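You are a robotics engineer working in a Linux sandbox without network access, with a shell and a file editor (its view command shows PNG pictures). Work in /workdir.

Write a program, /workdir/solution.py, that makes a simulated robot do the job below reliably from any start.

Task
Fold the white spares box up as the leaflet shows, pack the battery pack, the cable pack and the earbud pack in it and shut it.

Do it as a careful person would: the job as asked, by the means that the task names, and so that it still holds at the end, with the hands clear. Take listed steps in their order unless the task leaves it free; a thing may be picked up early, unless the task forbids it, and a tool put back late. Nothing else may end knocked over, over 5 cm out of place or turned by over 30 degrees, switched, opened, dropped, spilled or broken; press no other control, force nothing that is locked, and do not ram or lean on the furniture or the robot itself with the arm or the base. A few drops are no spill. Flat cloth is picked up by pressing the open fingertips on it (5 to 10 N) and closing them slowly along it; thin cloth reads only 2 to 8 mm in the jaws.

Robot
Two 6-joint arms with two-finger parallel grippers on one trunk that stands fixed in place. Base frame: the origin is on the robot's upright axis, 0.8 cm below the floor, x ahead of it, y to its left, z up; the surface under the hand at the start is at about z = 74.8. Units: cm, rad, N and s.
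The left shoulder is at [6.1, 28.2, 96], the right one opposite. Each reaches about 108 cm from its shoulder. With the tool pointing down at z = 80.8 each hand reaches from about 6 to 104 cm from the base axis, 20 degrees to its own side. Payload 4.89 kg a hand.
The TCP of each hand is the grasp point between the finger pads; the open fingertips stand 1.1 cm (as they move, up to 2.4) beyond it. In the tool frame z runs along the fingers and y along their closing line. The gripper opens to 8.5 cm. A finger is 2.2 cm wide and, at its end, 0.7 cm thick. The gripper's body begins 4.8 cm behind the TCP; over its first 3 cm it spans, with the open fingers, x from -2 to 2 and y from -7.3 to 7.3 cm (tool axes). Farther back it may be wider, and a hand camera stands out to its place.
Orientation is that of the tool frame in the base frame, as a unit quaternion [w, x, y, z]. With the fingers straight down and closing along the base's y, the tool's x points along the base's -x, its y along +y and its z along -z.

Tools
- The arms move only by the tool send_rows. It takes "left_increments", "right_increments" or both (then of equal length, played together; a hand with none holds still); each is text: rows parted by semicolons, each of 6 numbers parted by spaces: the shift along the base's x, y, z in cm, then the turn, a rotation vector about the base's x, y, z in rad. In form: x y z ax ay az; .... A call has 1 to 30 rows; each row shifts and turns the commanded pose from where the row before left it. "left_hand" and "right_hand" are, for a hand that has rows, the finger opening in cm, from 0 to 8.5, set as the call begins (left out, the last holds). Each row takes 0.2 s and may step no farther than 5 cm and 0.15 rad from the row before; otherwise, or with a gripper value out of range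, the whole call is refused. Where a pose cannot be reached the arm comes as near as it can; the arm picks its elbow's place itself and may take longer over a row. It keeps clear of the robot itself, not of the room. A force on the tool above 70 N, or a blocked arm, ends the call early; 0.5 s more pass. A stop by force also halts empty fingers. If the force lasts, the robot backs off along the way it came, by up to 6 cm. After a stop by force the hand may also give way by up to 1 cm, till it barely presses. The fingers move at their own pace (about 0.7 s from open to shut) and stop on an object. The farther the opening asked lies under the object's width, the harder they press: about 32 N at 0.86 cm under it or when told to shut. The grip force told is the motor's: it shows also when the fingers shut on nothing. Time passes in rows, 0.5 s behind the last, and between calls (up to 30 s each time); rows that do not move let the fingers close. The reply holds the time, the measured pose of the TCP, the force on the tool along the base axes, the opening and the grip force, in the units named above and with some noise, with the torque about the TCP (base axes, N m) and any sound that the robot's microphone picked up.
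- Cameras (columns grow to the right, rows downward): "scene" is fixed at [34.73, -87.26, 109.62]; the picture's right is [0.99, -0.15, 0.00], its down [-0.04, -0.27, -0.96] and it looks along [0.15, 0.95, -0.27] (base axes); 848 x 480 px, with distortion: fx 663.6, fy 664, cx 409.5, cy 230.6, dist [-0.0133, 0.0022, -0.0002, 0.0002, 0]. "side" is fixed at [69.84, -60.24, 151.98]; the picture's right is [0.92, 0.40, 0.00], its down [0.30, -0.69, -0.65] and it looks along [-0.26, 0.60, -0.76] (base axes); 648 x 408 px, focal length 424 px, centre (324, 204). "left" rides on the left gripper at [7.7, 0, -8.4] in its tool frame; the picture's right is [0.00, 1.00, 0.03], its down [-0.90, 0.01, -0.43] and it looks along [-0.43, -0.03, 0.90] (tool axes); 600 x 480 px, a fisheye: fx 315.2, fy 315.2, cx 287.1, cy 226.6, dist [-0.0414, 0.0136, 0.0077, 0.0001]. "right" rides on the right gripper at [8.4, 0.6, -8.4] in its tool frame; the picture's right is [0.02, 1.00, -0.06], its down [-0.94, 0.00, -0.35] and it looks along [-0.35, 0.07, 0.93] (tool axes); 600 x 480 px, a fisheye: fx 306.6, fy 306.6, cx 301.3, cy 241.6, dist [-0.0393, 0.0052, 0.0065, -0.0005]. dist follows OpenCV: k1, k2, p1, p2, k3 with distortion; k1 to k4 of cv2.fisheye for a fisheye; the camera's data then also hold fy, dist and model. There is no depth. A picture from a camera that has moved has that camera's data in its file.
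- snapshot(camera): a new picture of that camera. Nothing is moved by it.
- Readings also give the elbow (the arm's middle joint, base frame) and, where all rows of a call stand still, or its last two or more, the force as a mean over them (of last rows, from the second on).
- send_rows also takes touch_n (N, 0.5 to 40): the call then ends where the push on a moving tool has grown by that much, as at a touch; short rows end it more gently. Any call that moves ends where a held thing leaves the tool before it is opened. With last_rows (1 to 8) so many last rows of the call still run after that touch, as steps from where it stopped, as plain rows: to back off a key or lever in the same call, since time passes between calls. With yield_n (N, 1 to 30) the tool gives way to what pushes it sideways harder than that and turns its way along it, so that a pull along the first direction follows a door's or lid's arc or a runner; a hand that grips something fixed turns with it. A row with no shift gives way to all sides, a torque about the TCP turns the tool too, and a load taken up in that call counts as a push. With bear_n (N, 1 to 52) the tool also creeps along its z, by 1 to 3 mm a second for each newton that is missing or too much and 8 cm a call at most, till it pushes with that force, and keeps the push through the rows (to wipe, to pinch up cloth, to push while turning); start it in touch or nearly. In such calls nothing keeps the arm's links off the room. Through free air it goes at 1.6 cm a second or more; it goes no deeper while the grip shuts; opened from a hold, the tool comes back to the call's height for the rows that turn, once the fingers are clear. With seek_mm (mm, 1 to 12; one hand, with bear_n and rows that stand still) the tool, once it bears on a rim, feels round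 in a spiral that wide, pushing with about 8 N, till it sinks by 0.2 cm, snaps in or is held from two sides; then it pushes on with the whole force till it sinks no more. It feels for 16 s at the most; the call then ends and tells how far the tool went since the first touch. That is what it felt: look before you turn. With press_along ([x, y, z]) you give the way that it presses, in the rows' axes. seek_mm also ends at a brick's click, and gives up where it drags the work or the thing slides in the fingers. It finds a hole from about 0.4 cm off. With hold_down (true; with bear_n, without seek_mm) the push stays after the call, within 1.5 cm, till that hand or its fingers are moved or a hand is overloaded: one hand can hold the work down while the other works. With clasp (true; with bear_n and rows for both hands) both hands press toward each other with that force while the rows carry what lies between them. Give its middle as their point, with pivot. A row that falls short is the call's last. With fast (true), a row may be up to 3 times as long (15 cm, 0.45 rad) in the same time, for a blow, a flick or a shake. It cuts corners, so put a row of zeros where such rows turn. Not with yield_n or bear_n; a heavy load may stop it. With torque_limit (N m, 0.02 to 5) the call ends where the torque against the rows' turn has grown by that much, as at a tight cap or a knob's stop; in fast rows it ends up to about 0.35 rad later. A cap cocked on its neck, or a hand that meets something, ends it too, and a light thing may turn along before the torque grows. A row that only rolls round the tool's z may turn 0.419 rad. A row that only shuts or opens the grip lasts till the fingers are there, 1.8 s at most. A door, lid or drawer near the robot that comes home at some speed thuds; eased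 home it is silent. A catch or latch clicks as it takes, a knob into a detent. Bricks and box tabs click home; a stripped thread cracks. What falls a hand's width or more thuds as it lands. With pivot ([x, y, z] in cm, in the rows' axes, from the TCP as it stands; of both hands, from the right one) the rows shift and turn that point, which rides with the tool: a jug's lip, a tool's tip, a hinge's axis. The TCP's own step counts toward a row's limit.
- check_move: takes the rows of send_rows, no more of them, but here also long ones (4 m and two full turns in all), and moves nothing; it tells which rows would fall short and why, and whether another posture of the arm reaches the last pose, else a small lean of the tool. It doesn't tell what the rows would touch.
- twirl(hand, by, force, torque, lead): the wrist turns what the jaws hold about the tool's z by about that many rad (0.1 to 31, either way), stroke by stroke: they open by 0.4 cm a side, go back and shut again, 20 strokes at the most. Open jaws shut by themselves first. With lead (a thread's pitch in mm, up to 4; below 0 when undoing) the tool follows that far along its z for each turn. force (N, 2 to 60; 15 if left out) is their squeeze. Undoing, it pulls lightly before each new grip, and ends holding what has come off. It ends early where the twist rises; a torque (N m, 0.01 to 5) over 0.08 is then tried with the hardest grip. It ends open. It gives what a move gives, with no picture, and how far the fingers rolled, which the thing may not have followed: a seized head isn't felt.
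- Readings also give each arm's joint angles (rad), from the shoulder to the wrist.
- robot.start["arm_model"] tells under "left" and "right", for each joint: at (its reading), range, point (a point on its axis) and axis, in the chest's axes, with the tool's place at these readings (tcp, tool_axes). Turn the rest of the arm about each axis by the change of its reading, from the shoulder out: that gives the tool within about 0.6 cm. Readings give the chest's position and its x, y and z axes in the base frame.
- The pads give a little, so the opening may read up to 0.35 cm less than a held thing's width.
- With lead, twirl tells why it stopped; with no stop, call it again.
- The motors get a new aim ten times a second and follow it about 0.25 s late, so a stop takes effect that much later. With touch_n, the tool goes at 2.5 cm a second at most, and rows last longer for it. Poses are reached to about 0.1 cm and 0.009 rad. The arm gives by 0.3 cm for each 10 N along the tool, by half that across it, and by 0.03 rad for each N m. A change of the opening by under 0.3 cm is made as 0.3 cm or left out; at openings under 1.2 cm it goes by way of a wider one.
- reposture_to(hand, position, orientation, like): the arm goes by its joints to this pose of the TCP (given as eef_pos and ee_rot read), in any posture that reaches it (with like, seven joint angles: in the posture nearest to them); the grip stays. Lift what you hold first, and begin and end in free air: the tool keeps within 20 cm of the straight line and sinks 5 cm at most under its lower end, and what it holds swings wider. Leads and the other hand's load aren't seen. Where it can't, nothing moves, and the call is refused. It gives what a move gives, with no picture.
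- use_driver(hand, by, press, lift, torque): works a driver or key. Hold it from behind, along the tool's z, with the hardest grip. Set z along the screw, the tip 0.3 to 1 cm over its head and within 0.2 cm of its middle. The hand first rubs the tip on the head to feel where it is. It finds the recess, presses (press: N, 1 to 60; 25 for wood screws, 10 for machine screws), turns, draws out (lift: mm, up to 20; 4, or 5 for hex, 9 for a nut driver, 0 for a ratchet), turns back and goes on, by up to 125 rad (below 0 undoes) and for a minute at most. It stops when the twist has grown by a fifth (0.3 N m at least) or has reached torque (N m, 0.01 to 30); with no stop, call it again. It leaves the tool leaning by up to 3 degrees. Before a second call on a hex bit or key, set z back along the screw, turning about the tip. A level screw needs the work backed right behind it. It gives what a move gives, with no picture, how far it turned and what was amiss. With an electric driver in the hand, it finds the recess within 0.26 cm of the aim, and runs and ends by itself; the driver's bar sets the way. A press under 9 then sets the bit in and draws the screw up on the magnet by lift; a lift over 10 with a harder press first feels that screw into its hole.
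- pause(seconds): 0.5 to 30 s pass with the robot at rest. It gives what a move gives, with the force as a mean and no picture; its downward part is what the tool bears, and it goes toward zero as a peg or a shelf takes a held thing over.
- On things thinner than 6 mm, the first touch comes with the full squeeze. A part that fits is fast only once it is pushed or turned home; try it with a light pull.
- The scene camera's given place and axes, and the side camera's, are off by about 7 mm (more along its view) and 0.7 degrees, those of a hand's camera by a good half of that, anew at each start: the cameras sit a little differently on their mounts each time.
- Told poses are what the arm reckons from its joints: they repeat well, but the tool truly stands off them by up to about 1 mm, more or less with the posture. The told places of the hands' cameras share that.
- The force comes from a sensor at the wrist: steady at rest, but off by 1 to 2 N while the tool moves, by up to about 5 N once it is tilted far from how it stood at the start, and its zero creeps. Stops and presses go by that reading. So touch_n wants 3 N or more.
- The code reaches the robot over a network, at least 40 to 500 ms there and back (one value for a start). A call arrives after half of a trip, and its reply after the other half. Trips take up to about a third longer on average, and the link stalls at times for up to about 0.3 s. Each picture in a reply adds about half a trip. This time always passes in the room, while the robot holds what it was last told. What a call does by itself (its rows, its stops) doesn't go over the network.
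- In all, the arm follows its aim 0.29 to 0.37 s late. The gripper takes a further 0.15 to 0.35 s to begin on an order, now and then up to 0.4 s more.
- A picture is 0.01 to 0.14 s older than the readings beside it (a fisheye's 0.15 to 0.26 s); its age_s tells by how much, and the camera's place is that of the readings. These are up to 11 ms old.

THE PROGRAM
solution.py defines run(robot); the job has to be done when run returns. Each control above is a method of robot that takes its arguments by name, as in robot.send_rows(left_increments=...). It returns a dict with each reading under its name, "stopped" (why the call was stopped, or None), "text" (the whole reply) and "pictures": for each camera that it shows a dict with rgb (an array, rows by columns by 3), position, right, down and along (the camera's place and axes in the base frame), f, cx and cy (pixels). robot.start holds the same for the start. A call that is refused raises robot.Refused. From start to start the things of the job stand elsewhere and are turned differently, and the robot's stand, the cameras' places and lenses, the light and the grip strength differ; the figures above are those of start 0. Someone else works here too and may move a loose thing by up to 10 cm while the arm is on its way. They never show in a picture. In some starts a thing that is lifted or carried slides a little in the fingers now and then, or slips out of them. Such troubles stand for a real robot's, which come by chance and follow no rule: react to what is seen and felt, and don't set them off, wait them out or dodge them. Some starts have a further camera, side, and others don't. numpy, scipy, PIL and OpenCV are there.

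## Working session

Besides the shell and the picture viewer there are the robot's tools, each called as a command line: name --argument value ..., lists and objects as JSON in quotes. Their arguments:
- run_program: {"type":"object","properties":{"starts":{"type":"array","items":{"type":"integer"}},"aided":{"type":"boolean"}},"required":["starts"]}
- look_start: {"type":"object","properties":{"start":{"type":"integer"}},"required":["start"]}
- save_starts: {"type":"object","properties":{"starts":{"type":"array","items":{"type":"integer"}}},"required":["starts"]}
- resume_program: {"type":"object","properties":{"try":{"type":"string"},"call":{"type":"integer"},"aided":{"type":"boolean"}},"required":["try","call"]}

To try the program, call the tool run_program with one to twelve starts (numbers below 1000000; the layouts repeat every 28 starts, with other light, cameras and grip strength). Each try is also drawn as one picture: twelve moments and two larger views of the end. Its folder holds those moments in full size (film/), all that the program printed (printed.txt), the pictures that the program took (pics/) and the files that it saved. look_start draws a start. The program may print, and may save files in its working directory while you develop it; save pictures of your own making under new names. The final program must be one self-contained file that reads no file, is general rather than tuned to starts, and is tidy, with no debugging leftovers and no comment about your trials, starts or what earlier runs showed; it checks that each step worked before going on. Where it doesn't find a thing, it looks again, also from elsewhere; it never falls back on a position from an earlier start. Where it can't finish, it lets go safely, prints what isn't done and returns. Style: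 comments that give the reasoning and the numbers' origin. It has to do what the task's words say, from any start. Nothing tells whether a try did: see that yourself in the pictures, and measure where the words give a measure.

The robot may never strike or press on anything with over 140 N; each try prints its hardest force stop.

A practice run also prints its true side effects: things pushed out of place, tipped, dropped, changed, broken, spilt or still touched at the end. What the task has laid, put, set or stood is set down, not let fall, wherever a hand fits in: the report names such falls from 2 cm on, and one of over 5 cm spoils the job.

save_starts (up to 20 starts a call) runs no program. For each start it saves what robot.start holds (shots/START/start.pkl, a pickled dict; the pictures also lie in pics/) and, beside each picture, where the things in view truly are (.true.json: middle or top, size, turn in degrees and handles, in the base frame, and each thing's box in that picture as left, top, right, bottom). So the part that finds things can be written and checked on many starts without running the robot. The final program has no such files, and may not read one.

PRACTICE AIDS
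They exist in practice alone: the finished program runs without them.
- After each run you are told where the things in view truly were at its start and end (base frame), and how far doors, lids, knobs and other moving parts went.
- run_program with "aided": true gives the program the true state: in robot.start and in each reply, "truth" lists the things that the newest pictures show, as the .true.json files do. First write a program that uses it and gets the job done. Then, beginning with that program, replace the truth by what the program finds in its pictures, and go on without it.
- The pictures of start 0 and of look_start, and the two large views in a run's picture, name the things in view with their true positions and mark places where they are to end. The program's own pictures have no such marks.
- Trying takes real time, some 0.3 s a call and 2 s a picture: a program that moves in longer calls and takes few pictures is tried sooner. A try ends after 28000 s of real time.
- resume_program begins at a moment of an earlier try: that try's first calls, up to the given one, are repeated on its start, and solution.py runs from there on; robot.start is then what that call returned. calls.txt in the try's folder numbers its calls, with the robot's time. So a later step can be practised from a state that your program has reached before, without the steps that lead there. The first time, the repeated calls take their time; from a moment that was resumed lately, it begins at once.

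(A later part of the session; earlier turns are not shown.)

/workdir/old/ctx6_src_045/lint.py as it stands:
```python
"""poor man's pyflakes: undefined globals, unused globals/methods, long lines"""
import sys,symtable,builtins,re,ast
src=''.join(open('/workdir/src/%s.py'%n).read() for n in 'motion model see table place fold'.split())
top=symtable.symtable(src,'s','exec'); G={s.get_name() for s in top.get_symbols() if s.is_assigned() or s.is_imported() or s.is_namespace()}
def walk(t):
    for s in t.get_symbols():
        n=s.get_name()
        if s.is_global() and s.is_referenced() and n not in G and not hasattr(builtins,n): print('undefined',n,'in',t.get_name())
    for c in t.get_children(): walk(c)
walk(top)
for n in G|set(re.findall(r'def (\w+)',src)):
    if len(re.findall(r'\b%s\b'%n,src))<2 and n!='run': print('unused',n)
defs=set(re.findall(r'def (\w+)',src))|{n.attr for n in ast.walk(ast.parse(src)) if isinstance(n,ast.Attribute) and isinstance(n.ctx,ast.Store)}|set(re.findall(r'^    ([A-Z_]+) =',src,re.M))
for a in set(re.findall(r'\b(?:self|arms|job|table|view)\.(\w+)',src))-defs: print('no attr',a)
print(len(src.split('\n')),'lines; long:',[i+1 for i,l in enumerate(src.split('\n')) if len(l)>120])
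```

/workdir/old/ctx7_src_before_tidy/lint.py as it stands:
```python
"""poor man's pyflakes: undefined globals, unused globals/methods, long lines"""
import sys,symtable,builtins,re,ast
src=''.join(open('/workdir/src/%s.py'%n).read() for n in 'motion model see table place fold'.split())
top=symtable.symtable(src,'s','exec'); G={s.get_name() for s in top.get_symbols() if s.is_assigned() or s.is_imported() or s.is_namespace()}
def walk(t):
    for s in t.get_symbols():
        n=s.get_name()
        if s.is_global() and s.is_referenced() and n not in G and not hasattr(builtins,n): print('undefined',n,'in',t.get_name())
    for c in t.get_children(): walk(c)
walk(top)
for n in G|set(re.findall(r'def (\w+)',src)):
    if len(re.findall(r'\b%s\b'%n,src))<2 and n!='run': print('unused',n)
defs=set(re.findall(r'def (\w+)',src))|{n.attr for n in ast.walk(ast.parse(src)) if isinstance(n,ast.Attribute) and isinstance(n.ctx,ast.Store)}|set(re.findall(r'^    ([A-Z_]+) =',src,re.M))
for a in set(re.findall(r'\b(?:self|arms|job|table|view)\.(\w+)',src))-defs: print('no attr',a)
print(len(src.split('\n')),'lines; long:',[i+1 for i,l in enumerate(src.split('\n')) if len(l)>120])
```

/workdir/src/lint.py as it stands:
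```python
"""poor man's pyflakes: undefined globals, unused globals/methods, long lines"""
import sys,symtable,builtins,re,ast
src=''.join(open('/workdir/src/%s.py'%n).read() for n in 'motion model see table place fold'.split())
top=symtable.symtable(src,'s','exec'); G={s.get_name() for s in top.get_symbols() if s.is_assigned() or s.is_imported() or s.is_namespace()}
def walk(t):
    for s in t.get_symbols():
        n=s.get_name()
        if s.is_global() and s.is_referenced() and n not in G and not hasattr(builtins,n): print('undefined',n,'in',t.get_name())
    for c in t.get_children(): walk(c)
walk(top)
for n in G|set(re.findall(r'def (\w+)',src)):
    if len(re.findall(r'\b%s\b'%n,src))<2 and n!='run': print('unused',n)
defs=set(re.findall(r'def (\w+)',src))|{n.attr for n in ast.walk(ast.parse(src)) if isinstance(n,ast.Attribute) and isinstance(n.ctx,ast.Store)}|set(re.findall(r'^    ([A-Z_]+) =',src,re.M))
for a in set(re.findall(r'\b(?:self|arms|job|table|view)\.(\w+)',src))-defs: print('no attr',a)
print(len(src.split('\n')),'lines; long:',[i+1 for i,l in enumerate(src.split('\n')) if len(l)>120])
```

View /workdir/v/a.png

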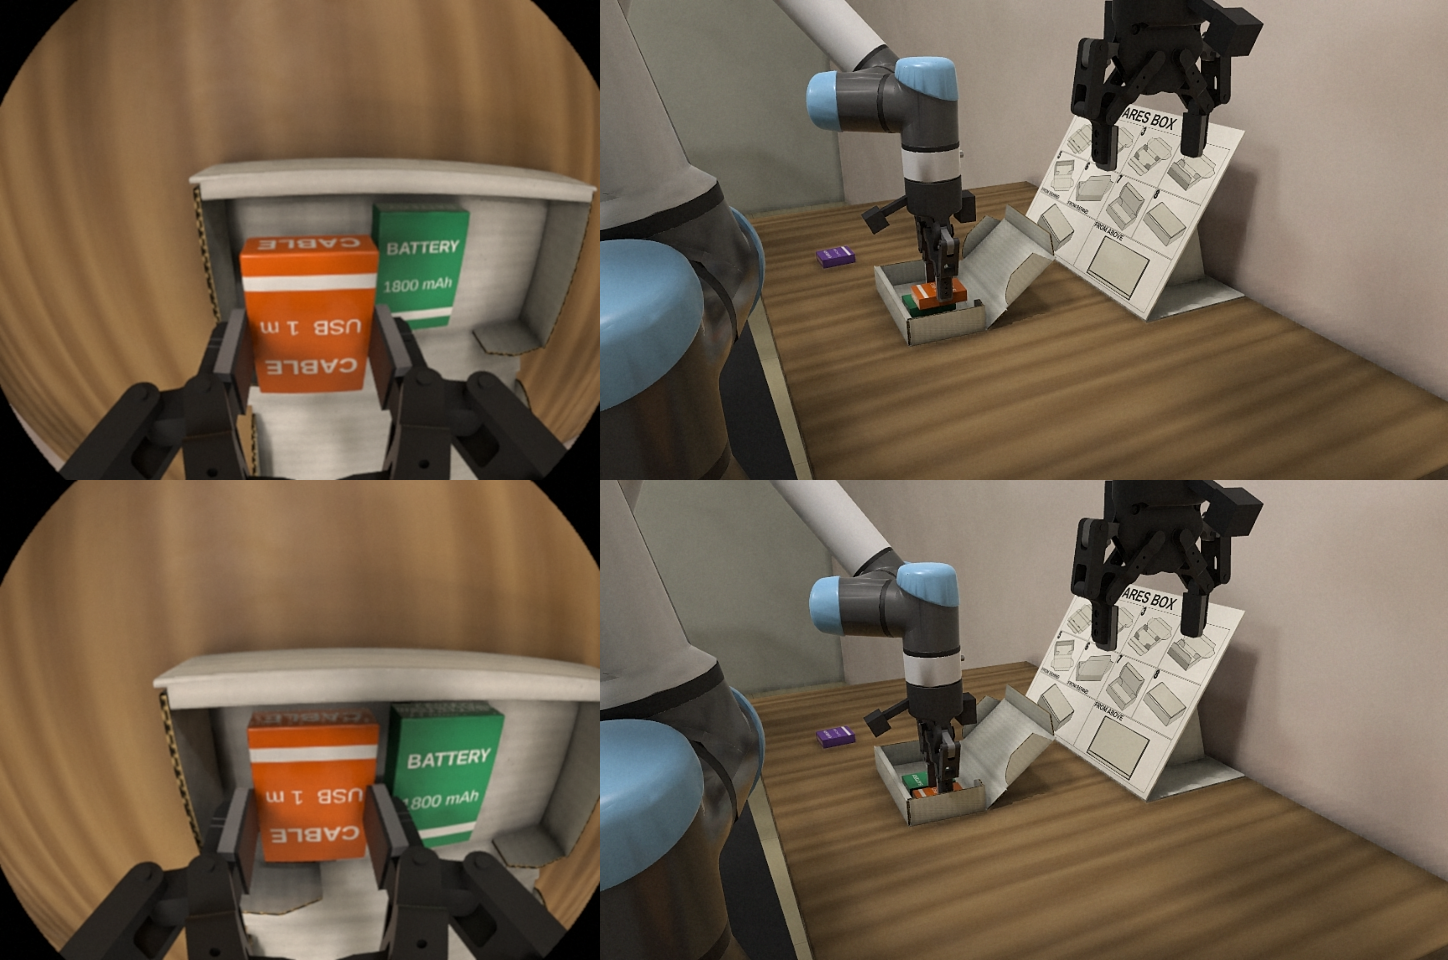

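```bash
cd /workdir; ./mkfinal; python3 src/lint.py; cp solution.py old/final_v3.py; python3 -c "import solution"; wc solution.py; awk 'length>120' solution.py | wc -l
```

```text
1557 lines; long: []
 1556  9924 79430 solution.py
0
```

run_program --starts '[935,965,997,1026,1055,1085,1093,1125,1160,1192,1224,1258]'

```text
start 935: the program ran to its end; ended at 936 s after 440 calls; force stops 0; side effects: none; picture: runs/056_start935/film.png
truly, at the start (base frame, cm): white spares box middle [44.5, -2.3, 75.0], turned -136.0 degrees; battery pack middle [44.2, 21.1, 75.6], turned -40.0 degrees; white spares box inside top [44.6, -2.4, 75.2], turned -136.0 degrees; cable pack middle [36.3, -25.6, 75.7], turned -60.0 degrees; earbud pack middle [66.5, 29.7, 75.6], turned -4.0 degrees; white spares box lid flap middle [59.4, -17.5, 75.0], turned to 0.0 degrees (shut 90.0, open 0.0); white spares box lid middle [54.8, -12.8, 75.0], turned to -0.0 degrees (shut 90.0, open 0.0); white spares box right lid wing middle [47.0, -20.7, 75.0], turned to 0.0 degrees (shut 90.0, open 0.0); leaflet middle [78.7, 5.4, 88.1], turned -95.0 degrees; white spares box left lid wing middle [62.9, -5.2, 75.0], turned to 0.0 degrees (shut 90.0, open 0.0); white spares box back wall middle [49.8, -7.7, 75.0], turned to -0.0 degrees (shut 90.0, open 0.0); white spares box right back ear middle [41.1, -16.1, 75.0], turned to 0.0 degrees (shut 90.0, open 0.0); white spares box left back ear middle [58.4, 0.8, 75.0], turned to 0.0 degrees (shut 90.0, open 0.0); white spares box left front ear middle [47.7, 11.7, 75.0], turned to 0.0 degrees (shut 90.0, open 0.0)
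truly, at the end (base frame, cm): white spares box middle [39.7, -3.0, 75.0], turned -110.0 degrees; battery pack middle [39.8, -3.0, 75.9], turned -110.0 degrees; white spares box inside top [39.8, -3.0, 75.2], turned -110.0 degrees; earbud pack middle [41.9, 2.7, 75.9], turned -110.0 degrees; white spares box left lid wing middle [43.3, 5.9, 77.4], turned to 96.6 degrees (shut 90.0, open 0.0); white spares box left side middle [43.1, 6.6, 77.0], turned to 90.0 degrees (shut 90.0, open 0.0); white spares box right back ear middle [42.1, -12.2, 76.9], turned to 89.3 degrees (shut 90.0, open 0.0); white spares box left back ear middle [47.4, 2.7, 76.9], turned to 89.3 degrees (shut 90.0, open 0.0); white spares box left front ear middle [37.2, 6.1, 76.9], turned to 89.5 degrees (shut 90.0, open 0.0); white spares box right lid wing middle [36.9, -12.1, 77.4], turned to 97.0 degrees (shut 90.0, open 0.0); white spares box lid middle [40.3, -3.2, 78.8], turned to 94.2 degrees (shut 90.0, open 0.0); white spares box right side middle [36.3, -12.5, 77.0], turned to 90.1 degrees (shut 90.0, open 0.0); white spares box wall top middle [34.6, -1.2, 78.9], turned to 87.4 degrees (shut 90.0, open 0.0); white spares box lid flap middle [35.4, -1.5, 77.2], turned to 85.1 degrees (shut 90.0, open 0.0); white spares box inner wall middle [35.0, -1.3, 77.0], turned to 91.5 degrees (shut 90.0, open 0.0); white spares box back wall middle [45.1, -4.9, 77.0], turned to 86.9 degrees (shut 90.0, open 0.0)
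truly, parts that move: white spares box lid flap turns from 90 (shut) to 0 (open) degrees: 0 at the start, 0 to 105 on the way, 85.1 at the end; white spares box lid turns from 90 (shut) to 0 (open) degrees: -0 at the start, -0.1 to 94.2 on the way, 94.2 at the end; white spares box right lid wing turns from 90 (shut) to 0 (open) degrees: 0 at the start, 0 to 172 on the way, 97 at the end; white spares box left lid wing turns from 90 (shut) to 0 (open) degrees: 0 at the start, 0 to 172 on the way, 96.6 at the end; white spares box back wall turns from 90 (shut) to 0 (open) degrees: -0 at the start, -0 to 91 on the way, 86.9 at the end; white spares box right back ear turns from 90 (shut) to 0 (open) degrees: 0 at the start, -78.9 to 169.7 on the way, 89.3 at the end; white spares box left back ear turns from 90 (shut) to 0 (open) degrees: 0 at the start, -78.8 to 168.2 on the way, 89.3 at the end; white spares box left front ear turns from 90 (shut) to 0 (open) degrees: 0 at the start, -78.8 to 155.3 on the way, 89.5 at the end
The box is folded, packed and shut.

start 965: the program ran to its end; ended at 981 s after 462 calls; force stops 0; side effects: none; picture: runs/056_start965/film.png
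truly, at the start (base frame, cm): white spares box middle [53.4, -9.6, 74.7], turned 47.0 degrees; battery pack middle [37.5, -37.8, 75.3], turned -107.0 degrees; white spares box inside top [53.3, -9.5, 74.9], turned 47.0 degrees; cable pack middle [49.2, 26.2, 75.4], turned -101.0 degrees; earbud pack middle [63.7, 14.4, 75.4], turned 87.0 degrees; white spares box right lid wing middle [50.1, 8.7, 74.7], turned to 0.0 degrees (shut 90.0, open 0.0); white spares box right back ear middle [56.2, 4.4, 74.7], turned to 0.0 degrees (shut 90.0, open 0.0); white spares box left front ear middle [50.8, -23.7, 74.7], turned to 0.0 degrees (shut 90.0, open 0.0); white spares box lid flap middle [37.8, 5.0, 74.7], turned to 0.0 degrees (shut 90.0, open 0.0); white spares box lid middle [42.7, 0.5, 74.7], turned to -0.0 degrees (shut 90.0, open 0.0); white spares box inner wall middle [62.3, -17.9, 74.7], turned to 0.0 degrees (shut 90.0, open 0.0); white spares box right side middle [61.7, -0.8, 74.7], turned to 0.0 degrees (shut 90.0, open 0.0); white spares box wall top middle [60.6, -16.4, 74.7], turned to -0.0 degrees (shut 90.0, open 0.0); white spares box front wall middle [59.0, -14.8, 74.7], turned to -0.0 degrees (shut 90.0, open 0.0); white spares box back wall middle [47.9, -4.4, 74.7], turned to -0.0 degrees (shut 90.0, open 0.0); white spares box left side middle [45.1, -18.4, 74.7], turned to 0.0 degrees (shut 90.0, open 0.0)
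truly, at the end (base frame, cm): white spares box middle [41.2, -6.0, 74.7], turned -94.0 degrees; battery pack middle [40.9, -12.5, 75.6], turned -95.0 degrees; white spares box inside top [41.4, -6.0, 74.9], turned -94.0 degrees; cable pack middle [41.3, -6.3, 75.7], turned -94.0 degrees; earbud pack middle [41.7, -0.1, 75.7], turned 86.0 degrees; white spares box left lid wing middle [42.3, 3.5, 77.2], turned to 96.5 degrees (shut 90.0, open 0.0); white spares box right lid wing middle [41.0, -15.6, 77.2], turned to 96.7 degrees (shut 90.0, open 0.0); white spares box left side middle [41.9, 4.1, 76.7], turned to 90.0 degrees (shut 90.0, open 0.0); white spares box right back ear middle [46.0, -14.3, 76.6], turned to 89.3 degrees (shut 90.0, open 0.0); white spares box left back ear middle [47.1, 1.5, 76.6], turned to 89.3 degrees (shut 90.0, open 0.0); white spares box right side middle [40.5, -16.1, 76.7], turned to 90.0 degrees (shut 90.0, open 0.0); white spares box lid middle [41.9, -6.1, 78.6], turned to 93.0 degrees (shut 90.0, open 0.0); white spares box left front ear middle [36.4, 2.0, 76.7], turned to 89.5 degrees (shut 90.0, open 0.0); white spares box right front ear middle [35.4, -13.4, 76.6], turned to 89.5 degrees (shut 90.0, open 0.0); white spares box back wall middle [47.0, -6.4, 76.7], turned to 86.8 degrees (shut 90.0, open 0.0); white spares box wall top middle [35.8, -5.7, 78.6], turned to 87.5 degrees (shut 90.0, open 0.0)
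truly, parts that move: white spares box right lid wing turns from 90 (shut) to 0 (open) degrees: 0 at the start, 0 to 172 on the way, 96.7 at the end; white spares box right back ear turns from 90 (shut) to 0 (open) degrees: 0 at the start, -78.9 to 166.9 on the way, 89.3 at the end; white spares box left front ear turns from 90 (shut) to 0 (open) degrees: 0 at the start, -78.9 to 153.2 on the way, 89.5 at the end; white spares box lid flap turns from 90 (shut) to 0 (open) degrees: 0 at the start, 0 to 107.7 on the way, 86.2 at the end; white spares box lid turns from 90 (shut) to 0 (open) degrees: -0 at the start, -0.1 to 93 on the way, 93 at the end; white spares box inner wall turns from 90 (shut) to 0 (open) degrees: 0 at the start, 0 to 109 on the way, 91.4 at the end; white spares box right side turns from 90 (shut) to 0 (open) degrees: 0 at the start, 0 to 161.2 on the way, 90 at the end; white spares box wall top turns from 90 (shut) to 0 (open) degrees: -0 at the start, -0 to 98.5 on the way, 87.5 at the end
The box is folded, packed and shut.

start 997: the program ran to its end; ended at 1059 s after 473 calls; force stops 0; side effects: none; picture: runs/056_start997/film.png
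truly, at the start (base frame, cm): white spares box middle [62.1, -2.4, 74.6], turned -68.0 degrees; battery pack middle [80.3, 23.7, 75.3], turned 10.0 degrees; white spares box inside top [62.3, -2.3, 74.8], turned -68.0 degrees; cable pack middle [74.2, -21.5, 75.2], turned -72.0 degrees; earbud pack middle [60.8, 16.9, 75.3], turned 123.0 degrees; white spares box right front ear middle [59.5, -16.5, 74.6], turned to 0.0 degrees (shut 90.0, open 0.0); white spares box right side middle [66.7, -13.6, 74.6], turned to 0.0 degrees (shut 90.0, open 0.0); white spares box inner wall middle [50.9, -7.0, 74.6], turned to 0.0 degrees (shut 90.0, open 0.0); white spares box wall top middle [52.9, -6.1, 74.6], turned to -0.0 degrees (shut 90.0, open 0.0); white spares box front wall middle [55.1, -5.2, 74.6], turned to -0.0 degrees (shut 90.0, open 0.0); white spares box left back ear middle [64.6, 11.7, 74.6], turned to 0.0 degrees (shut 90.0, open 0.0); white spares box left side middle [57.6, 8.8, 74.6], turned to 0.0 degrees (shut 90.0, open 0.0); white spares box right back ear middle [73.7, -10.7, 74.6], turned to 0.0 degrees (shut 90.0, open 0.0); white spares box left lid wing middle [71.8, 13.5, 74.6], turned to 0.0 degrees (shut 90.0, open 0.0); white spares box left front ear middle [50.4, 5.9, 74.6], turned to 0.0 degrees (shut 90.0, open 0.0); white spares box back wall middle [69.2, 0.5, 74.6], turned to -0.0 degrees (shut 90.0, open 0.0)
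truly, at the end (base frame, cm): white spares box middle [55.3, 0.0, 74.6], turned -88.0 degrees; battery pack middle [55.3, -0.2, 75.6], turned 91.0 degrees; white spares box inside top [55.5, 0.0, 74.8], turned -88.0 degrees; cable pack middle [55.9, -6.1, 75.5], turned -88.0 degrees; earbud pack middle [55.3, 6.1, 75.6], turned 92.0 degrees; white spares box right lid wing middle [56.2, -9.5, 77.1], turned to 97.5 degrees (shut 90.0, open 0.0); white spares box left lid wing middle [55.4, 9.5, 77.1], turned to 97.8 degrees (shut 90.0, open 0.0); white spares box right side middle [55.7, -10.1, 76.6], turned to 90.1 degrees (shut 90.0, open 0.0); white spares box left back ear middle [60.3, 8.1, 76.5], turned to 89.3 degrees (shut 90.0, open 0.0); white spares box right back ear middle [61.0, -7.7, 76.5], turned to 89.3 degrees (shut 90.0, open 0.0); white spares box left side middle [54.9, 10.2, 76.6], turned to 90.2 degrees (shut 90.0, open 0.0); white spares box lid middle [56.0, 0.1, 78.5], turned to 93.3 degrees (shut 90.0, open 0.0); white spares box right front ear middle [50.3, -7.9, 76.6], turned to 89.5 degrees (shut 90.0, open 0.0); white spares box left front ear middle [49.7, 7.5, 76.6], turned to 89.5 degrees (shut 90.0, open 0.0); white spares box back wall middle [61.1, 0.3, 76.6], turned to 86.8 degrees (shut 90.0, open 0.0); white spares box wall top middle [50.0, -0.2, 78.5], turned to 89.1 degrees (shut 90.0, open 0.0)
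truly, parts that move: white spares box right front ear turns from 90 (shut) to 0 (open) degrees: 0 at the start, -78.9 to 158.2 on the way, 89.5 at the end; white spares box right side turns from 90 (shut) to 0 (open) degrees: 0 at the start, 0 to 161 on the way, 90.1 at the end; white spares box inner wall turns from 90 (shut) to 0 (open) degrees: 0 at the start, 0 to 108.6 on the way, 89.9 at the end; white spares box wall top turns from 90 (shut) to 0 (open) degrees: -0 at the start, -0 to 98.6 on the way, 89.1 at the end; white spares box front wall turns from 90 (shut) to 0 (open) degrees: -0 at the start, -0 to 90.9 on the way, 89.2 at the end; white spares box left back ear turns from 90 (shut) to 0 (open) degrees: 0 at the start, -78.9 to 168.8 on the way, 89.3 at the end; white spares box left side turns from 90 (shut) to 0 (open) degrees: 0 at the start, 0 to 161.1 on the way, 90.2 at the end; white spares box right back ear turns from 90 (shut) to 0 (open) degrees: 0 at the start, -78.9 to 171.1 on the way, 89.3 at the end
The box is folded, packed and shut.

start 1026: the program ran to its end; ended at 895 s after 436 calls; force stops 0; side effects: none; picture: runs/056_start1026/film.png
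truly, at the start (base frame, cm): white spares box middle [55.8, -12.4, 75.0], turned 0.0 degrees; battery pack middle [54.6, 25.1, 75.7], turned -119.0 degrees; white spares box inside top [55.8, -12.2, 75.2], turned 0.0 degrees; cable pack middle [73.8, 35.3, 75.7], turned -171.0 degrees; earbud pack middle [65.7, -34.0, 75.6], turned -165.0 degrees; white spares box right front ear middle [67.9, -20.2, 75.0], turned to 0.0 degrees (shut 90.0, open 0.0); white spares box inner wall middle [55.7, -24.5, 75.0], turned to 0.0 degrees (shut 90.0, open 0.0); white spares box wall top middle [55.7, -22.3, 75.0], turned to -0.0 degrees (shut 90.0, open 0.0); white spares box front wall middle [55.8, -20.0, 75.0], turned to -0.0 degrees (shut 90.0, open 0.0); white spares box right side middle [67.9, -12.4, 75.0], turned to 0.0 degrees (shut 90.0, open 0.0); white spares box lid flap middle [55.9, 9.0, 75.0], turned to 0.0 degrees (shut 90.0, open 0.0); leaflet middle [92.7, 7.2, 88.1], turned -94.0 degrees; white spares box right lid wing middle [67.0, 2.5, 75.0], turned to 0.0 degrees (shut 90.0, open 0.0); white spares box right back ear middle [67.9, -4.9, 75.0], turned to 0.0 degrees (shut 90.0, open 0.0); white spares box left front ear middle [43.7, -20.1, 75.0], turned to 0.0 degrees (shut 90.0, open 0.0); white spares box lid middle [55.9, 2.3, 75.0], turned to -0.0 degrees (shut 90.0, open 0.0)
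truly, at the end (base frame, cm): white spares box middle [49.2, 0.3, 75.0], turned -95.0 degrees; battery pack middle [49.5, 0.7, 76.0], turned -94.0 degrees; white spares box inside top [49.4, 0.3, 75.2], turned -95.0 degrees; cable pack middle [49.9, 6.5, 76.0], turned -95.0 degrees; earbud pack middle [48.8, -5.6, 75.9], turned -95.0 degrees; white spares box left lid wing middle [50.5, 9.8, 77.5], turned to 95.5 degrees (shut 90.0, open 0.0); white spares box left side middle [50.1, 10.4, 77.0], turned to 90.3 degrees (shut 90.0, open 0.0); white spares box right lid wing middle [48.8, -9.3, 77.5], turned to 95.7 degrees (shut 90.0, open 0.0); white spares box right back ear middle [53.8, -8.1, 76.9], turned to 89.3 degrees (shut 90.0, open 0.0); white spares box left back ear middle [55.2, 7.7, 76.9], turned to 89.3 degrees (shut 90.0, open 0.0); white spares box right side middle [48.3, -9.8, 77.0], turned to 90.3 degrees (shut 90.0, open 0.0); white spares box left front ear middle [44.6, 8.5, 76.9], turned to 89.5 degrees (shut 90.0, open 0.0); white spares box lid middle [49.9, 0.2, 78.9], turned to 93.6 degrees (shut 90.0, open 0.0); white spares box right front ear middle [43.2, -6.9, 76.9], turned to 89.5 degrees (shut 90.0, open 0.0); white spares box back wall middle [54.9, -0.2, 77.0], turned to 86.8 degrees (shut 90.0, open 0.0); white spares box wall top middle [43.9, 0.8, 78.9], turned to 88.2 degrees (shut 90.0, open 0.0)
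truly, parts that move: white spares box right front ear turns from 90 (shut) to 0 (open) degrees: 0 at the start, -77.3 to 154.4 on the way, 89.5 at the end; white spares box inner wall turns from 90 (shut) to 0 (open) degrees: 0 at the start, 0 to 109.1 on the way, 90.7 at the end; white spares box wall top turns from 90 (shut) to 0 (open) degrees: -0 at the start, -0 to 98.8 on the way, 88.2 at the end; white spares box front wall turns from 90 (shut) to 0 (open) degrees: -0 at the start, -0 to 90.6 on the way, 89.2 at the end; white spares box right side turns from 90 (shut) to 0 (open) degrees: 0 at the start, 0 to 160.4 on the way, 90.3 at the end; white spares box lid flap turns from 90 (shut) to 0 (open) degrees: 0 at the start, 0 to 106.4 on the way, 85.7 at the end; white spares box right lid wing turns from 90 (shut) to 0 (open) degrees: 0 at the start, 0 to 172 on the way, 95.7 at the end; white spares box right back ear turns from 90 (shut) to 0 (open) degrees: 0 at the start, -77.3 to 168.6 on the way, 89.3 at the end
The box is folded, packed and shut.

start 1055: the program ran to its end; ended at 1117 s after 519 calls; force stops 0; side effects: none; picture: runs/056_start1055/film.png
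truly, at the start (base frame, cm): white spares box middle [60.4, 5.3, 75.1], turned 128.0 degrees; battery pack middle [47.2, 27.0, 75.8], turned 140.0 degrees; white spares box inside top [60.3, 5.2, 75.2], turned 128.0 degrees; cable pack middle [38.5, 20.1, 75.7], turned 160.0 degrees; earbud pack middle [69.8, -9.8, 75.8], turned -32.0 degrees; white spares box left lid wing middle [55.6, -12.7, 75.1], turned to 0.0 degrees (shut 90.0, open 0.0); white spares box left back ear middle [62.0, -8.9, 75.1], turned to 0.0 degrees (shut 90.0, open 0.0); white spares box left side middle [67.9, -4.2, 75.1], turned to 0.0 degrees (shut 90.0, open 0.0); white spares box lid middle [48.9, -3.9, 75.1], turned to -0.0 degrees (shut 90.0, open 0.0); white spares box lid flap middle [43.7, -8.0, 75.1], turned to 0.0 degrees (shut 90.0, open 0.0); white spares box back wall middle [54.4, 0.5, 75.1], turned to -0.0 degrees (shut 90.0, open 0.0); white spares box left front ear middle [74.0, 0.6, 75.1], turned to 0.0 degrees (shut 90.0, open 0.0); white spares box right lid wing middle [41.8, 4.7, 75.1], turned to 0.0 degrees (shut 90.0, open 0.0); white spares box front wall middle [66.4, 10.0, 75.1], turned to -0.0 degrees (shut 90.0, open 0.0); white spares box right back ear middle [47.0, 10.0, 75.1], turned to 0.0 degrees (shut 90.0, open 0.0); white spares box wall top middle [68.2, 11.4, 75.1], turned to -0.0 degrees (shut 90.0, open 0.0)
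truly, at the end (base frame, cm): white spares box middle [51.6, 0.3, 75.1], turned -95.0 degrees; battery pack middle [51.7, 0.2, 76.1], turned 85.0 degrees; white spares box inside top [51.8, 0.2, 75.2], turned -95.0 degrees; cable pack middle [52.4, 6.4, 76.0], turned 84.0 degrees; earbud pack middle [51.2, -5.7, 76.1], turned -95.0 degrees; white spares box left lid wing middle [53.0, 9.7, 77.5], turned to 96.9 degrees (shut 90.0, open 0.0); white spares box left side middle [52.5, 10.4, 77.1], turned to 89.9 degrees (shut 90.0, open 0.0); white spares box right lid wing middle [51.3, -9.3, 77.5], turned to 97.2 degrees (shut 90.0, open 0.0); white spares box right back ear middle [56.2, -8.1, 77.0], turned to 89.3 degrees (shut 90.0, open 0.0); white spares box left back ear middle [57.7, 7.7, 77.0], turned to 89.3 degrees (shut 90.0, open 0.0); white spares box right side middle [50.7, -9.8, 77.1], turned to 90.1 degrees (shut 90.0, open 0.0); white spares box left front ear middle [47.0, 8.4, 77.0], turned to 89.5 degrees (shut 90.0, open 0.0); white spares box lid middle [52.3, 0.2, 78.9], turned to 94.5 degrees (shut 90.0, open 0.0); white spares box right front ear middle [45.6, -6.9, 77.0], turned to 89.5 degrees (shut 90.0, open 0.0); white spares box wall top middle [46.3, 0.7, 79.0], turned to 88.4 degrees (shut 90.0, open 0.0); white spares box back wall middle [57.4, -0.3, 77.1], turned to 86.9 degrees (shut 90.0, open 0.0)
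truly, parts that move: white spares box left lid wing turns from 90 (shut) to 0 (open) degrees: 0 at the start, 0 to 172 on the way, 96.9 at the end; white spares box left back ear turns from 90 (shut) to 0 (open) degrees: 0 at the start, -77.8 to 171.4 on the way, 89.3 at the end; white spares box left side turns from 90 (shut) to 0 (open) degrees: 0 at the start, 0 to 160.5 on the way, 89.9 at the end; white spares box lid turns from 90 (shut) to 0 (open) degrees: -0 at the start, -0.1 to 94.5 on the way, 94.5 at the end; white spares box lid flap turns from 90 (shut) to 0 (open) degrees: 0 at the start, 0 to 104.8 on the way, 84.8 at the end; white spares box back wall turns from 90 (shut) to 0 (open) degrees: -0 at the start, -0.5 to 91.1 on the way, 86.9 at the end; white spares box left front ear turns from 90 (shut) to 0 (open) degrees: 0 at the start, -77.9 to 159.5 on the way, 89.5 at the end; white spares box right lid wing turns from 90 (shut) to 0 (open) degrees: 0 at the start, 0 to 172 on the way, 97.2 at the end
Trouble with the cable pack: it is no longer there
The box is folded, packed and shut.

start 1085: the program ran to its end; ended at 1002 s after 515 calls; force stops 0; side effects: none; picture: runs/056_start1085/film.png
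truly, at the start (base frame, cm): white spares box middle [46.1, -9.6, 74.1], turned 44.0 degrees; battery pack middle [49.2, 28.7, 74.8], turned -59.0 degrees; white spares box inside top [46.0, -9.5, 74.3], turned 44.0 degrees; cable pack middle [57.9, 15.2, 74.8], turned -29.0 degrees; earbud pack middle [38.3, -30.2, 74.8], turned -173.0 degrees; white spares box right lid wing middle [43.8, 8.9, 74.1], turned to 0.0 degrees (shut 90.0, open 0.0); white spares box right back ear middle [49.6, 4.2, 74.1], turned to 0.0 degrees (shut 90.0, open 0.0); white spares box inner wall middle [54.5, -18.4, 74.1], turned to 0.0 degrees (shut 90.0, open 0.0); white spares box right side middle [54.9, -1.2, 74.1], turned to 0.0 degrees (shut 90.0, open 0.0); white spares box wall top middle [53.0, -16.8, 74.1], turned to -0.0 degrees (shut 90.0, open 0.0); white spares box front wall middle [51.4, -15.1, 74.1], turned to -0.0 degrees (shut 90.0, open 0.0); white spares box left front ear middle [42.7, -23.6, 74.1], turned to 0.0 degrees (shut 90.0, open 0.0); white spares box lid middle [35.9, 1.0, 74.1], turned to -0.0 degrees (shut 90.0, open 0.0); white spares box right front ear middle [60.2, -6.9, 74.1], turned to 0.0 degrees (shut 90.0, open 0.0); white spares box back wall middle [40.8, -4.1, 74.1], turned to -0.0 degrees (shut 90.0, open 0.0); leaflet middle [78.6, -5.9, 87.2], turned -98.0 degrees
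truly, at the end (base frame, cm): white spares box middle [33.9, -0.3, 74.1], turned -95.0 degrees; battery pack middle [33.9, -0.2, 75.1], turned -95.0 degrees; white spares box inside top [34.0, -0.3, 74.3], turned -95.0 degrees; cable pack middle [34.4, 5.7, 75.1], turned 84.0 degrees; earbud pack middle [33.5, -6.2, 75.1], turned -97.0 degrees; white spares box left lid wing middle [35.3, 9.2, 76.5], turned to 95.2 degrees (shut 90.0, open 0.0); white spares box left side middle [34.8, 9.8, 76.1], turned to 90.0 degrees (shut 90.0, open 0.0); white spares box right lid wing middle [33.5, -9.8, 76.5], turned to 96.1 degrees (shut 90.0, open 0.0); white spares box right back ear middle [38.5, -8.7, 76.0], turned to 89.3 degrees (shut 90.0, open 0.0); white spares box left back ear middle [39.9, 7.1, 76.0], turned to 89.3 degrees (shut 90.0, open 0.0); white spares box right side middle [32.9, -10.4, 76.1], turned to 89.9 degrees (shut 90.0, open 0.0); white spares box left front ear middle [29.3, 7.9, 76.0], turned to 89.5 degrees (shut 90.0, open 0.0); white spares box lid middle [34.6, -0.3, 77.9], turned to 94.4 degrees (shut 90.0, open 0.0); white spares box right front ear middle [27.8, -7.5, 76.1], turned to 89.5 degrees (shut 90.0, open 0.0); white spares box wall top middle [28.5, 0.2, 78.0], turned to 89.2 degrees (shut 90.0, open 0.0); white spares box back wall middle [39.6, -0.8, 76.1], turned to 86.9 degrees (shut 90.0, open 0.0)
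truly, parts that move: white spares box right lid wing turns from 90 (shut) to 0 (open) degrees: 0 at the start, 0 to 172 on the way, 96.1 at the end; white spares box right back ear turns from 90 (shut) to 0 (open) degrees: 0 at the start, -78.9 to 169.8 on the way, 89.3 at the end; white spares box inner wall turns from 90 (shut) to 0 (open) degrees: 0 at the start, 0 to 105.7 on the way, 89.7 at the end; white spares box right side turns from 90 (shut) to 0 (open) degrees: 0 at the start, 0 to 160.9 on the way, 89.9 at the end; white spares box wall top turns from 90 (shut) to 0 (open) degrees: -0 at the start, -0 to 98.8 on the way, 89.2 at the end; white spares box front wall turns from 90 (shut) to 0 (open) degrees: -0 at the start, -0 to 91.2 on the way, 89.2 at the end; white spares box left front ear turns from 90 (shut) to 0 (open) degrees: 0 at the start, -78.9 to 156.5 on the way, 89.5 at the end; white spares box lid turns from 90 (shut) to 0 (open) degrees: -0 at the start, -0 to 94.4 on the way, 94.4 at the end
The box is folded, packed and shut.

start 1093: the program ran to its end; ended at 976 s after 478 calls; force stops 0; side effects: none; picture: runs/056_start1093/film.png
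truly, at the start (base frame, cm): white spares box middle [51.2, -7.8, 73.4], turned -109.0 degrees; battery pack middle [52.5, 19.5, 74.1], turned 6.0 degrees; white spares box inside top [51.4, -7.9, 73.6], turned -109.0 degrees; cable pack middle [68.6, 30.0, 74.0], turned 137.0 degrees; earbud pack middle [63.6, -33.2, 74.1], turned -179.0 degrees; white spares box right lid wing middle [61.8, -23.1, 73.4], turned to 0.0 degrees (shut 90.0, open 0.0); white spares box right back ear middle [54.5, -21.7, 73.4], turned to 0.0 degrees (shut 90.0, open 0.0); white spares box lid middle [65.2, -12.6, 73.4], turned to -0.0 degrees (shut 90.0, open 0.0); white spares box back wall middle [58.4, -10.3, 73.4], turned to -0.0 degrees (shut 90.0, open 0.0); white spares box right side middle [47.3, -19.3, 73.4], turned to 0.0 degrees (shut 90.0, open 0.0); white spares box lid flap middle [71.5, -14.7, 73.4], turned to 0.0 degrees (shut 90.0, open 0.0); white spares box right front ear middle [40.0, -16.7, 73.4], turned to 0.0 degrees (shut 90.0, open 0.0); white spares box left lid wing middle [69.0, -2.1, 73.4], turned to 0.0 degrees (shut 90.0, open 0.0); white spares box front wall middle [44.0, -5.3, 73.4], turned to -0.0 degrees (shut 90.0, open 0.0); white spares box left back ear middle [62.3, 1.2, 73.4], turned to 0.0 degrees (shut 90.0, open 0.0); white spares box wall top middle [41.8, -4.6, 73.4], turned to -0.0 degrees (shut 90.0, open 0.0)
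truly, at the end (base frame, cm): white spares box middle [56.6, 0.1, 73.4], turned -95.0 degrees; battery pack middle [56.7, 0.1, 74.4], turned 85.0 degrees; white spares box inside top [56.8, 0.0, 73.6], turned -95.0 degrees; cable pack middle [57.3, 6.3, 74.3], turned 84.0 degrees; earbud pack middle [56.3, -6.0, 74.4], turned -95.0 degrees; white spares box left lid wing middle [57.9, 9.5, 76.0], turned to 95.9 degrees (shut 90.0, open 0.0); white spares box right lid wing middle [56.2, -9.5, 76.0], turned to 96.2 degrees (shut 90.0, open 0.0); white spares box left side middle [57.5, 10.2, 75.4], turned to 90.2 degrees (shut 90.0, open 0.0); white spares box right back ear middle [61.2, -8.3, 75.4], turned to 89.3 degrees (shut 90.0, open 0.0); white spares box left back ear middle [62.6, 7.5, 75.4], turned to 89.3 degrees (shut 90.0, open 0.0); white spares box right side middle [55.7, -10.0, 75.4], turned to 90.2 degrees (shut 90.0, open 0.0); white spares box left front ear middle [52.0, 8.2, 75.4], turned to 89.5 degrees (shut 90.0, open 0.0); white spares box lid middle [57.3, 0.0, 77.3], turned to 93.1 degrees (shut 90.0, open 0.0); white spares box right front ear middle [50.6, -7.2, 75.4], turned to 89.5 degrees (shut 90.0, open 0.0); white spares box back wall middle [62.3, -0.5, 75.4], turned to 86.8 degrees (shut 90.0, open 0.0); white spares box wall top middle [51.2, 0.5, 77.4], turned to 88.0 degrees (shut 90.0, open 0.0)
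truly, parts that move: white spares box right lid wing turns from 90 (shut) to 0 (open) degrees: 0 at the start, 0 to 172 on the way, 96.2 at the end; white spares box right back ear turns from 90 (shut) to 0 (open) degrees: 0 at the start, -78.9 to 167.2 on the way, 89.3 at the end; white spares box lid turns from 90 (shut) to 0 (open) degrees: -0 at the start, -0.1 to 93.1 on the way, 93.1 at the end; white spares box back wall turns from 90 (shut) to 0 (open) degrees: -0 at the start, -0 to 90.9 on the way, 86.8 at the end; white spares box right side turns from 90 (shut) to 0 (open) degrees: 0 at the start, 0 to 161.2 on the way, 90.2 at the end; white spares box lid flap turns from 90 (shut) to 0 (open) degrees: 0 at the start, 0 to 104.9 on the way, 86 at the end; white spares box right front ear turns from 90 (shut) to 0 (open) degrees: 0 at the start, -78.9 to 155 on the way, 89.5 at the end; white spares box left lid wing turns from 90 (shut) to 0 (open) degrees: 0 at the start, 0 to 172 on the way, 95.9 at the end
The box is folded, packed and shut.

start 1125: the program ran to its end; ended at 1023 s after 475 calls; force stops 0; side effects: none; picture: runs/056_start1125/film.png
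truly, at the start (base frame, cm): white spares box middle [38.8, 21.9, 74.4], turned -78.0 degrees; battery pack middle [41.4, 45.0, 75.0], turned -172.0 degrees; white spares box inside top [39.0, 21.9, 74.5], turned -78.0 degrees; cable pack middle [43.8, -31.4, 75.1], turned -137.0 degrees; earbud pack middle [50.0, 40.6, 75.1], turned -168.0 degrees; leaflet middle [73.8, -2.5, 87.5], turned -100.0 degrees; white spares box right lid wing middle [55.7, 14.0, 74.4], turned to 0.0 degrees (shut 90.0, open 0.0); white spares box right back ear middle [48.6, 11.6, 74.4], turned to 0.0 degrees (shut 90.0, open 0.0); white spares box right side middle [41.3, 10.0, 74.4], turned to 0.0 degrees (shut 90.0, open 0.0); white spares box lid middle [53.2, 24.9, 74.4], turned to -0.0 degrees (shut 90.0, open 0.0); white spares box back wall middle [46.3, 23.4, 74.4], turned to -0.0 degrees (shut 90.0, open 0.0); white spares box lid flap middle [59.8, 26.2, 74.4], turned to 0.0 degrees (shut 90.0, open 0.0); white spares box left lid wing middle [51.2, 35.8, 74.4], turned to 0.0 degrees (shut 90.0, open 0.0); white spares box left back ear middle [43.7, 35.2, 74.4], turned to 0.0 degrees (shut 90.0, open 0.0); white spares box right front ear middle [33.7, 8.5, 74.4], turned to 0.0 degrees (shut 90.0, open 0.0); white spares box left side middle [36.3, 33.7, 74.4], turned to 0.0 degrees (shut 90.0, open 0.0)
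truly, at the end (base frame, cm): white spares box middle [35.1, 0.3, 74.4], turned -95.0 degrees; battery pack middle [35.6, 0.1, 75.3], turned 84.0 degrees; white spares box inside top [35.3, 0.3, 74.5], turned -95.0 degrees; cable pack middle [34.8, -5.7, 75.4], turned -95.0 degrees; earbud pack middle [36.1, 6.5, 75.4], turned 84.0 degrees; white spares box left lid wing middle [36.5, 9.7, 76.7], turned to 97.0 degrees (shut 90.0, open 0.0); white spares box left side middle [36.0, 10.4, 76.3], turned to 90.0 degrees (shut 90.0, open 0.0); white spares box right lid wing middle [34.7, -9.3, 76.7], turned to 96.6 degrees (shut 90.0, open 0.0); white spares box left back ear middle [41.1, 7.7, 76.3], turned to 89.3 degrees (shut 90.0, open 0.0); white spares box right side middle [34.2, -9.8, 76.3], turned to 90.0 degrees (shut 90.0, open 0.0); white spares box left front ear middle [30.5, 8.5, 76.3], turned to 89.5 degrees (shut 90.0, open 0.0); white spares box lid middle [35.8, 0.2, 78.1], turned to 94.8 degrees (shut 90.0, open 0.0); white spares box wall top middle [29.8, 0.8, 78.3], turned to 88.7 degrees (shut 90.0, open 0.0); white spares box back wall middle [40.8, -0.2, 76.3], turned to 86.9 degrees (shut 90.0, open 0.0); white spares box lid flap middle [30.6, 0.7, 76.4], turned to 84.6 degrees (shut 90.0, open 0.0); white spares box inner wall middle [30.1, 0.7, 76.4], turned to 90.3 degrees (shut 90.0, open 0.0)
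truly, parts that move: white spares box right lid wing turns from 90 (shut) to 0 (open) degrees: 0 at the start, 0 to 172 on the way, 96.6 at the end; white spares box right back ear turns from 90 (shut) to 0 (open) degrees: 0 at the start, -78.9 to 168.6 on the way, 89.3 at the end; white spares box right side turns from 90 (shut) to 0 (open) degrees: 0 at the start, 0 to 161 on the way, 90 at the end; white spares box lid turns from 90 (shut) to 0 (open) degrees: -0 at the start, -0.1 to 94.8 on the way, 94.8 at the end; white spares box back wall turns from 90 (shut) to 0 (open) degrees: -0 at the start, -0.1 to 91 on the way, 86.9 at the end; white spares box lid flap turns from 90 (shut) to 0 (open) degrees: 0 at the start, 0 to 103.5 on the way, 84.6 at the end; white spares box left lid wing turns from 90 (shut) to 0 (open) degrees: 0 at the start, 0 to 172 on the way, 97 at the end; white spares box left back ear turns from 90 (shut) to 0 (open) degrees: 0 at the start, -78.9 to 169.1 on the way, 89.3 at the end
The box is folded, packed and shut.

start 1160: the program ran to its end; ended at 968 s after 482 calls; force stops 0; side effects: none; picture: runs/056_start1160/film.png
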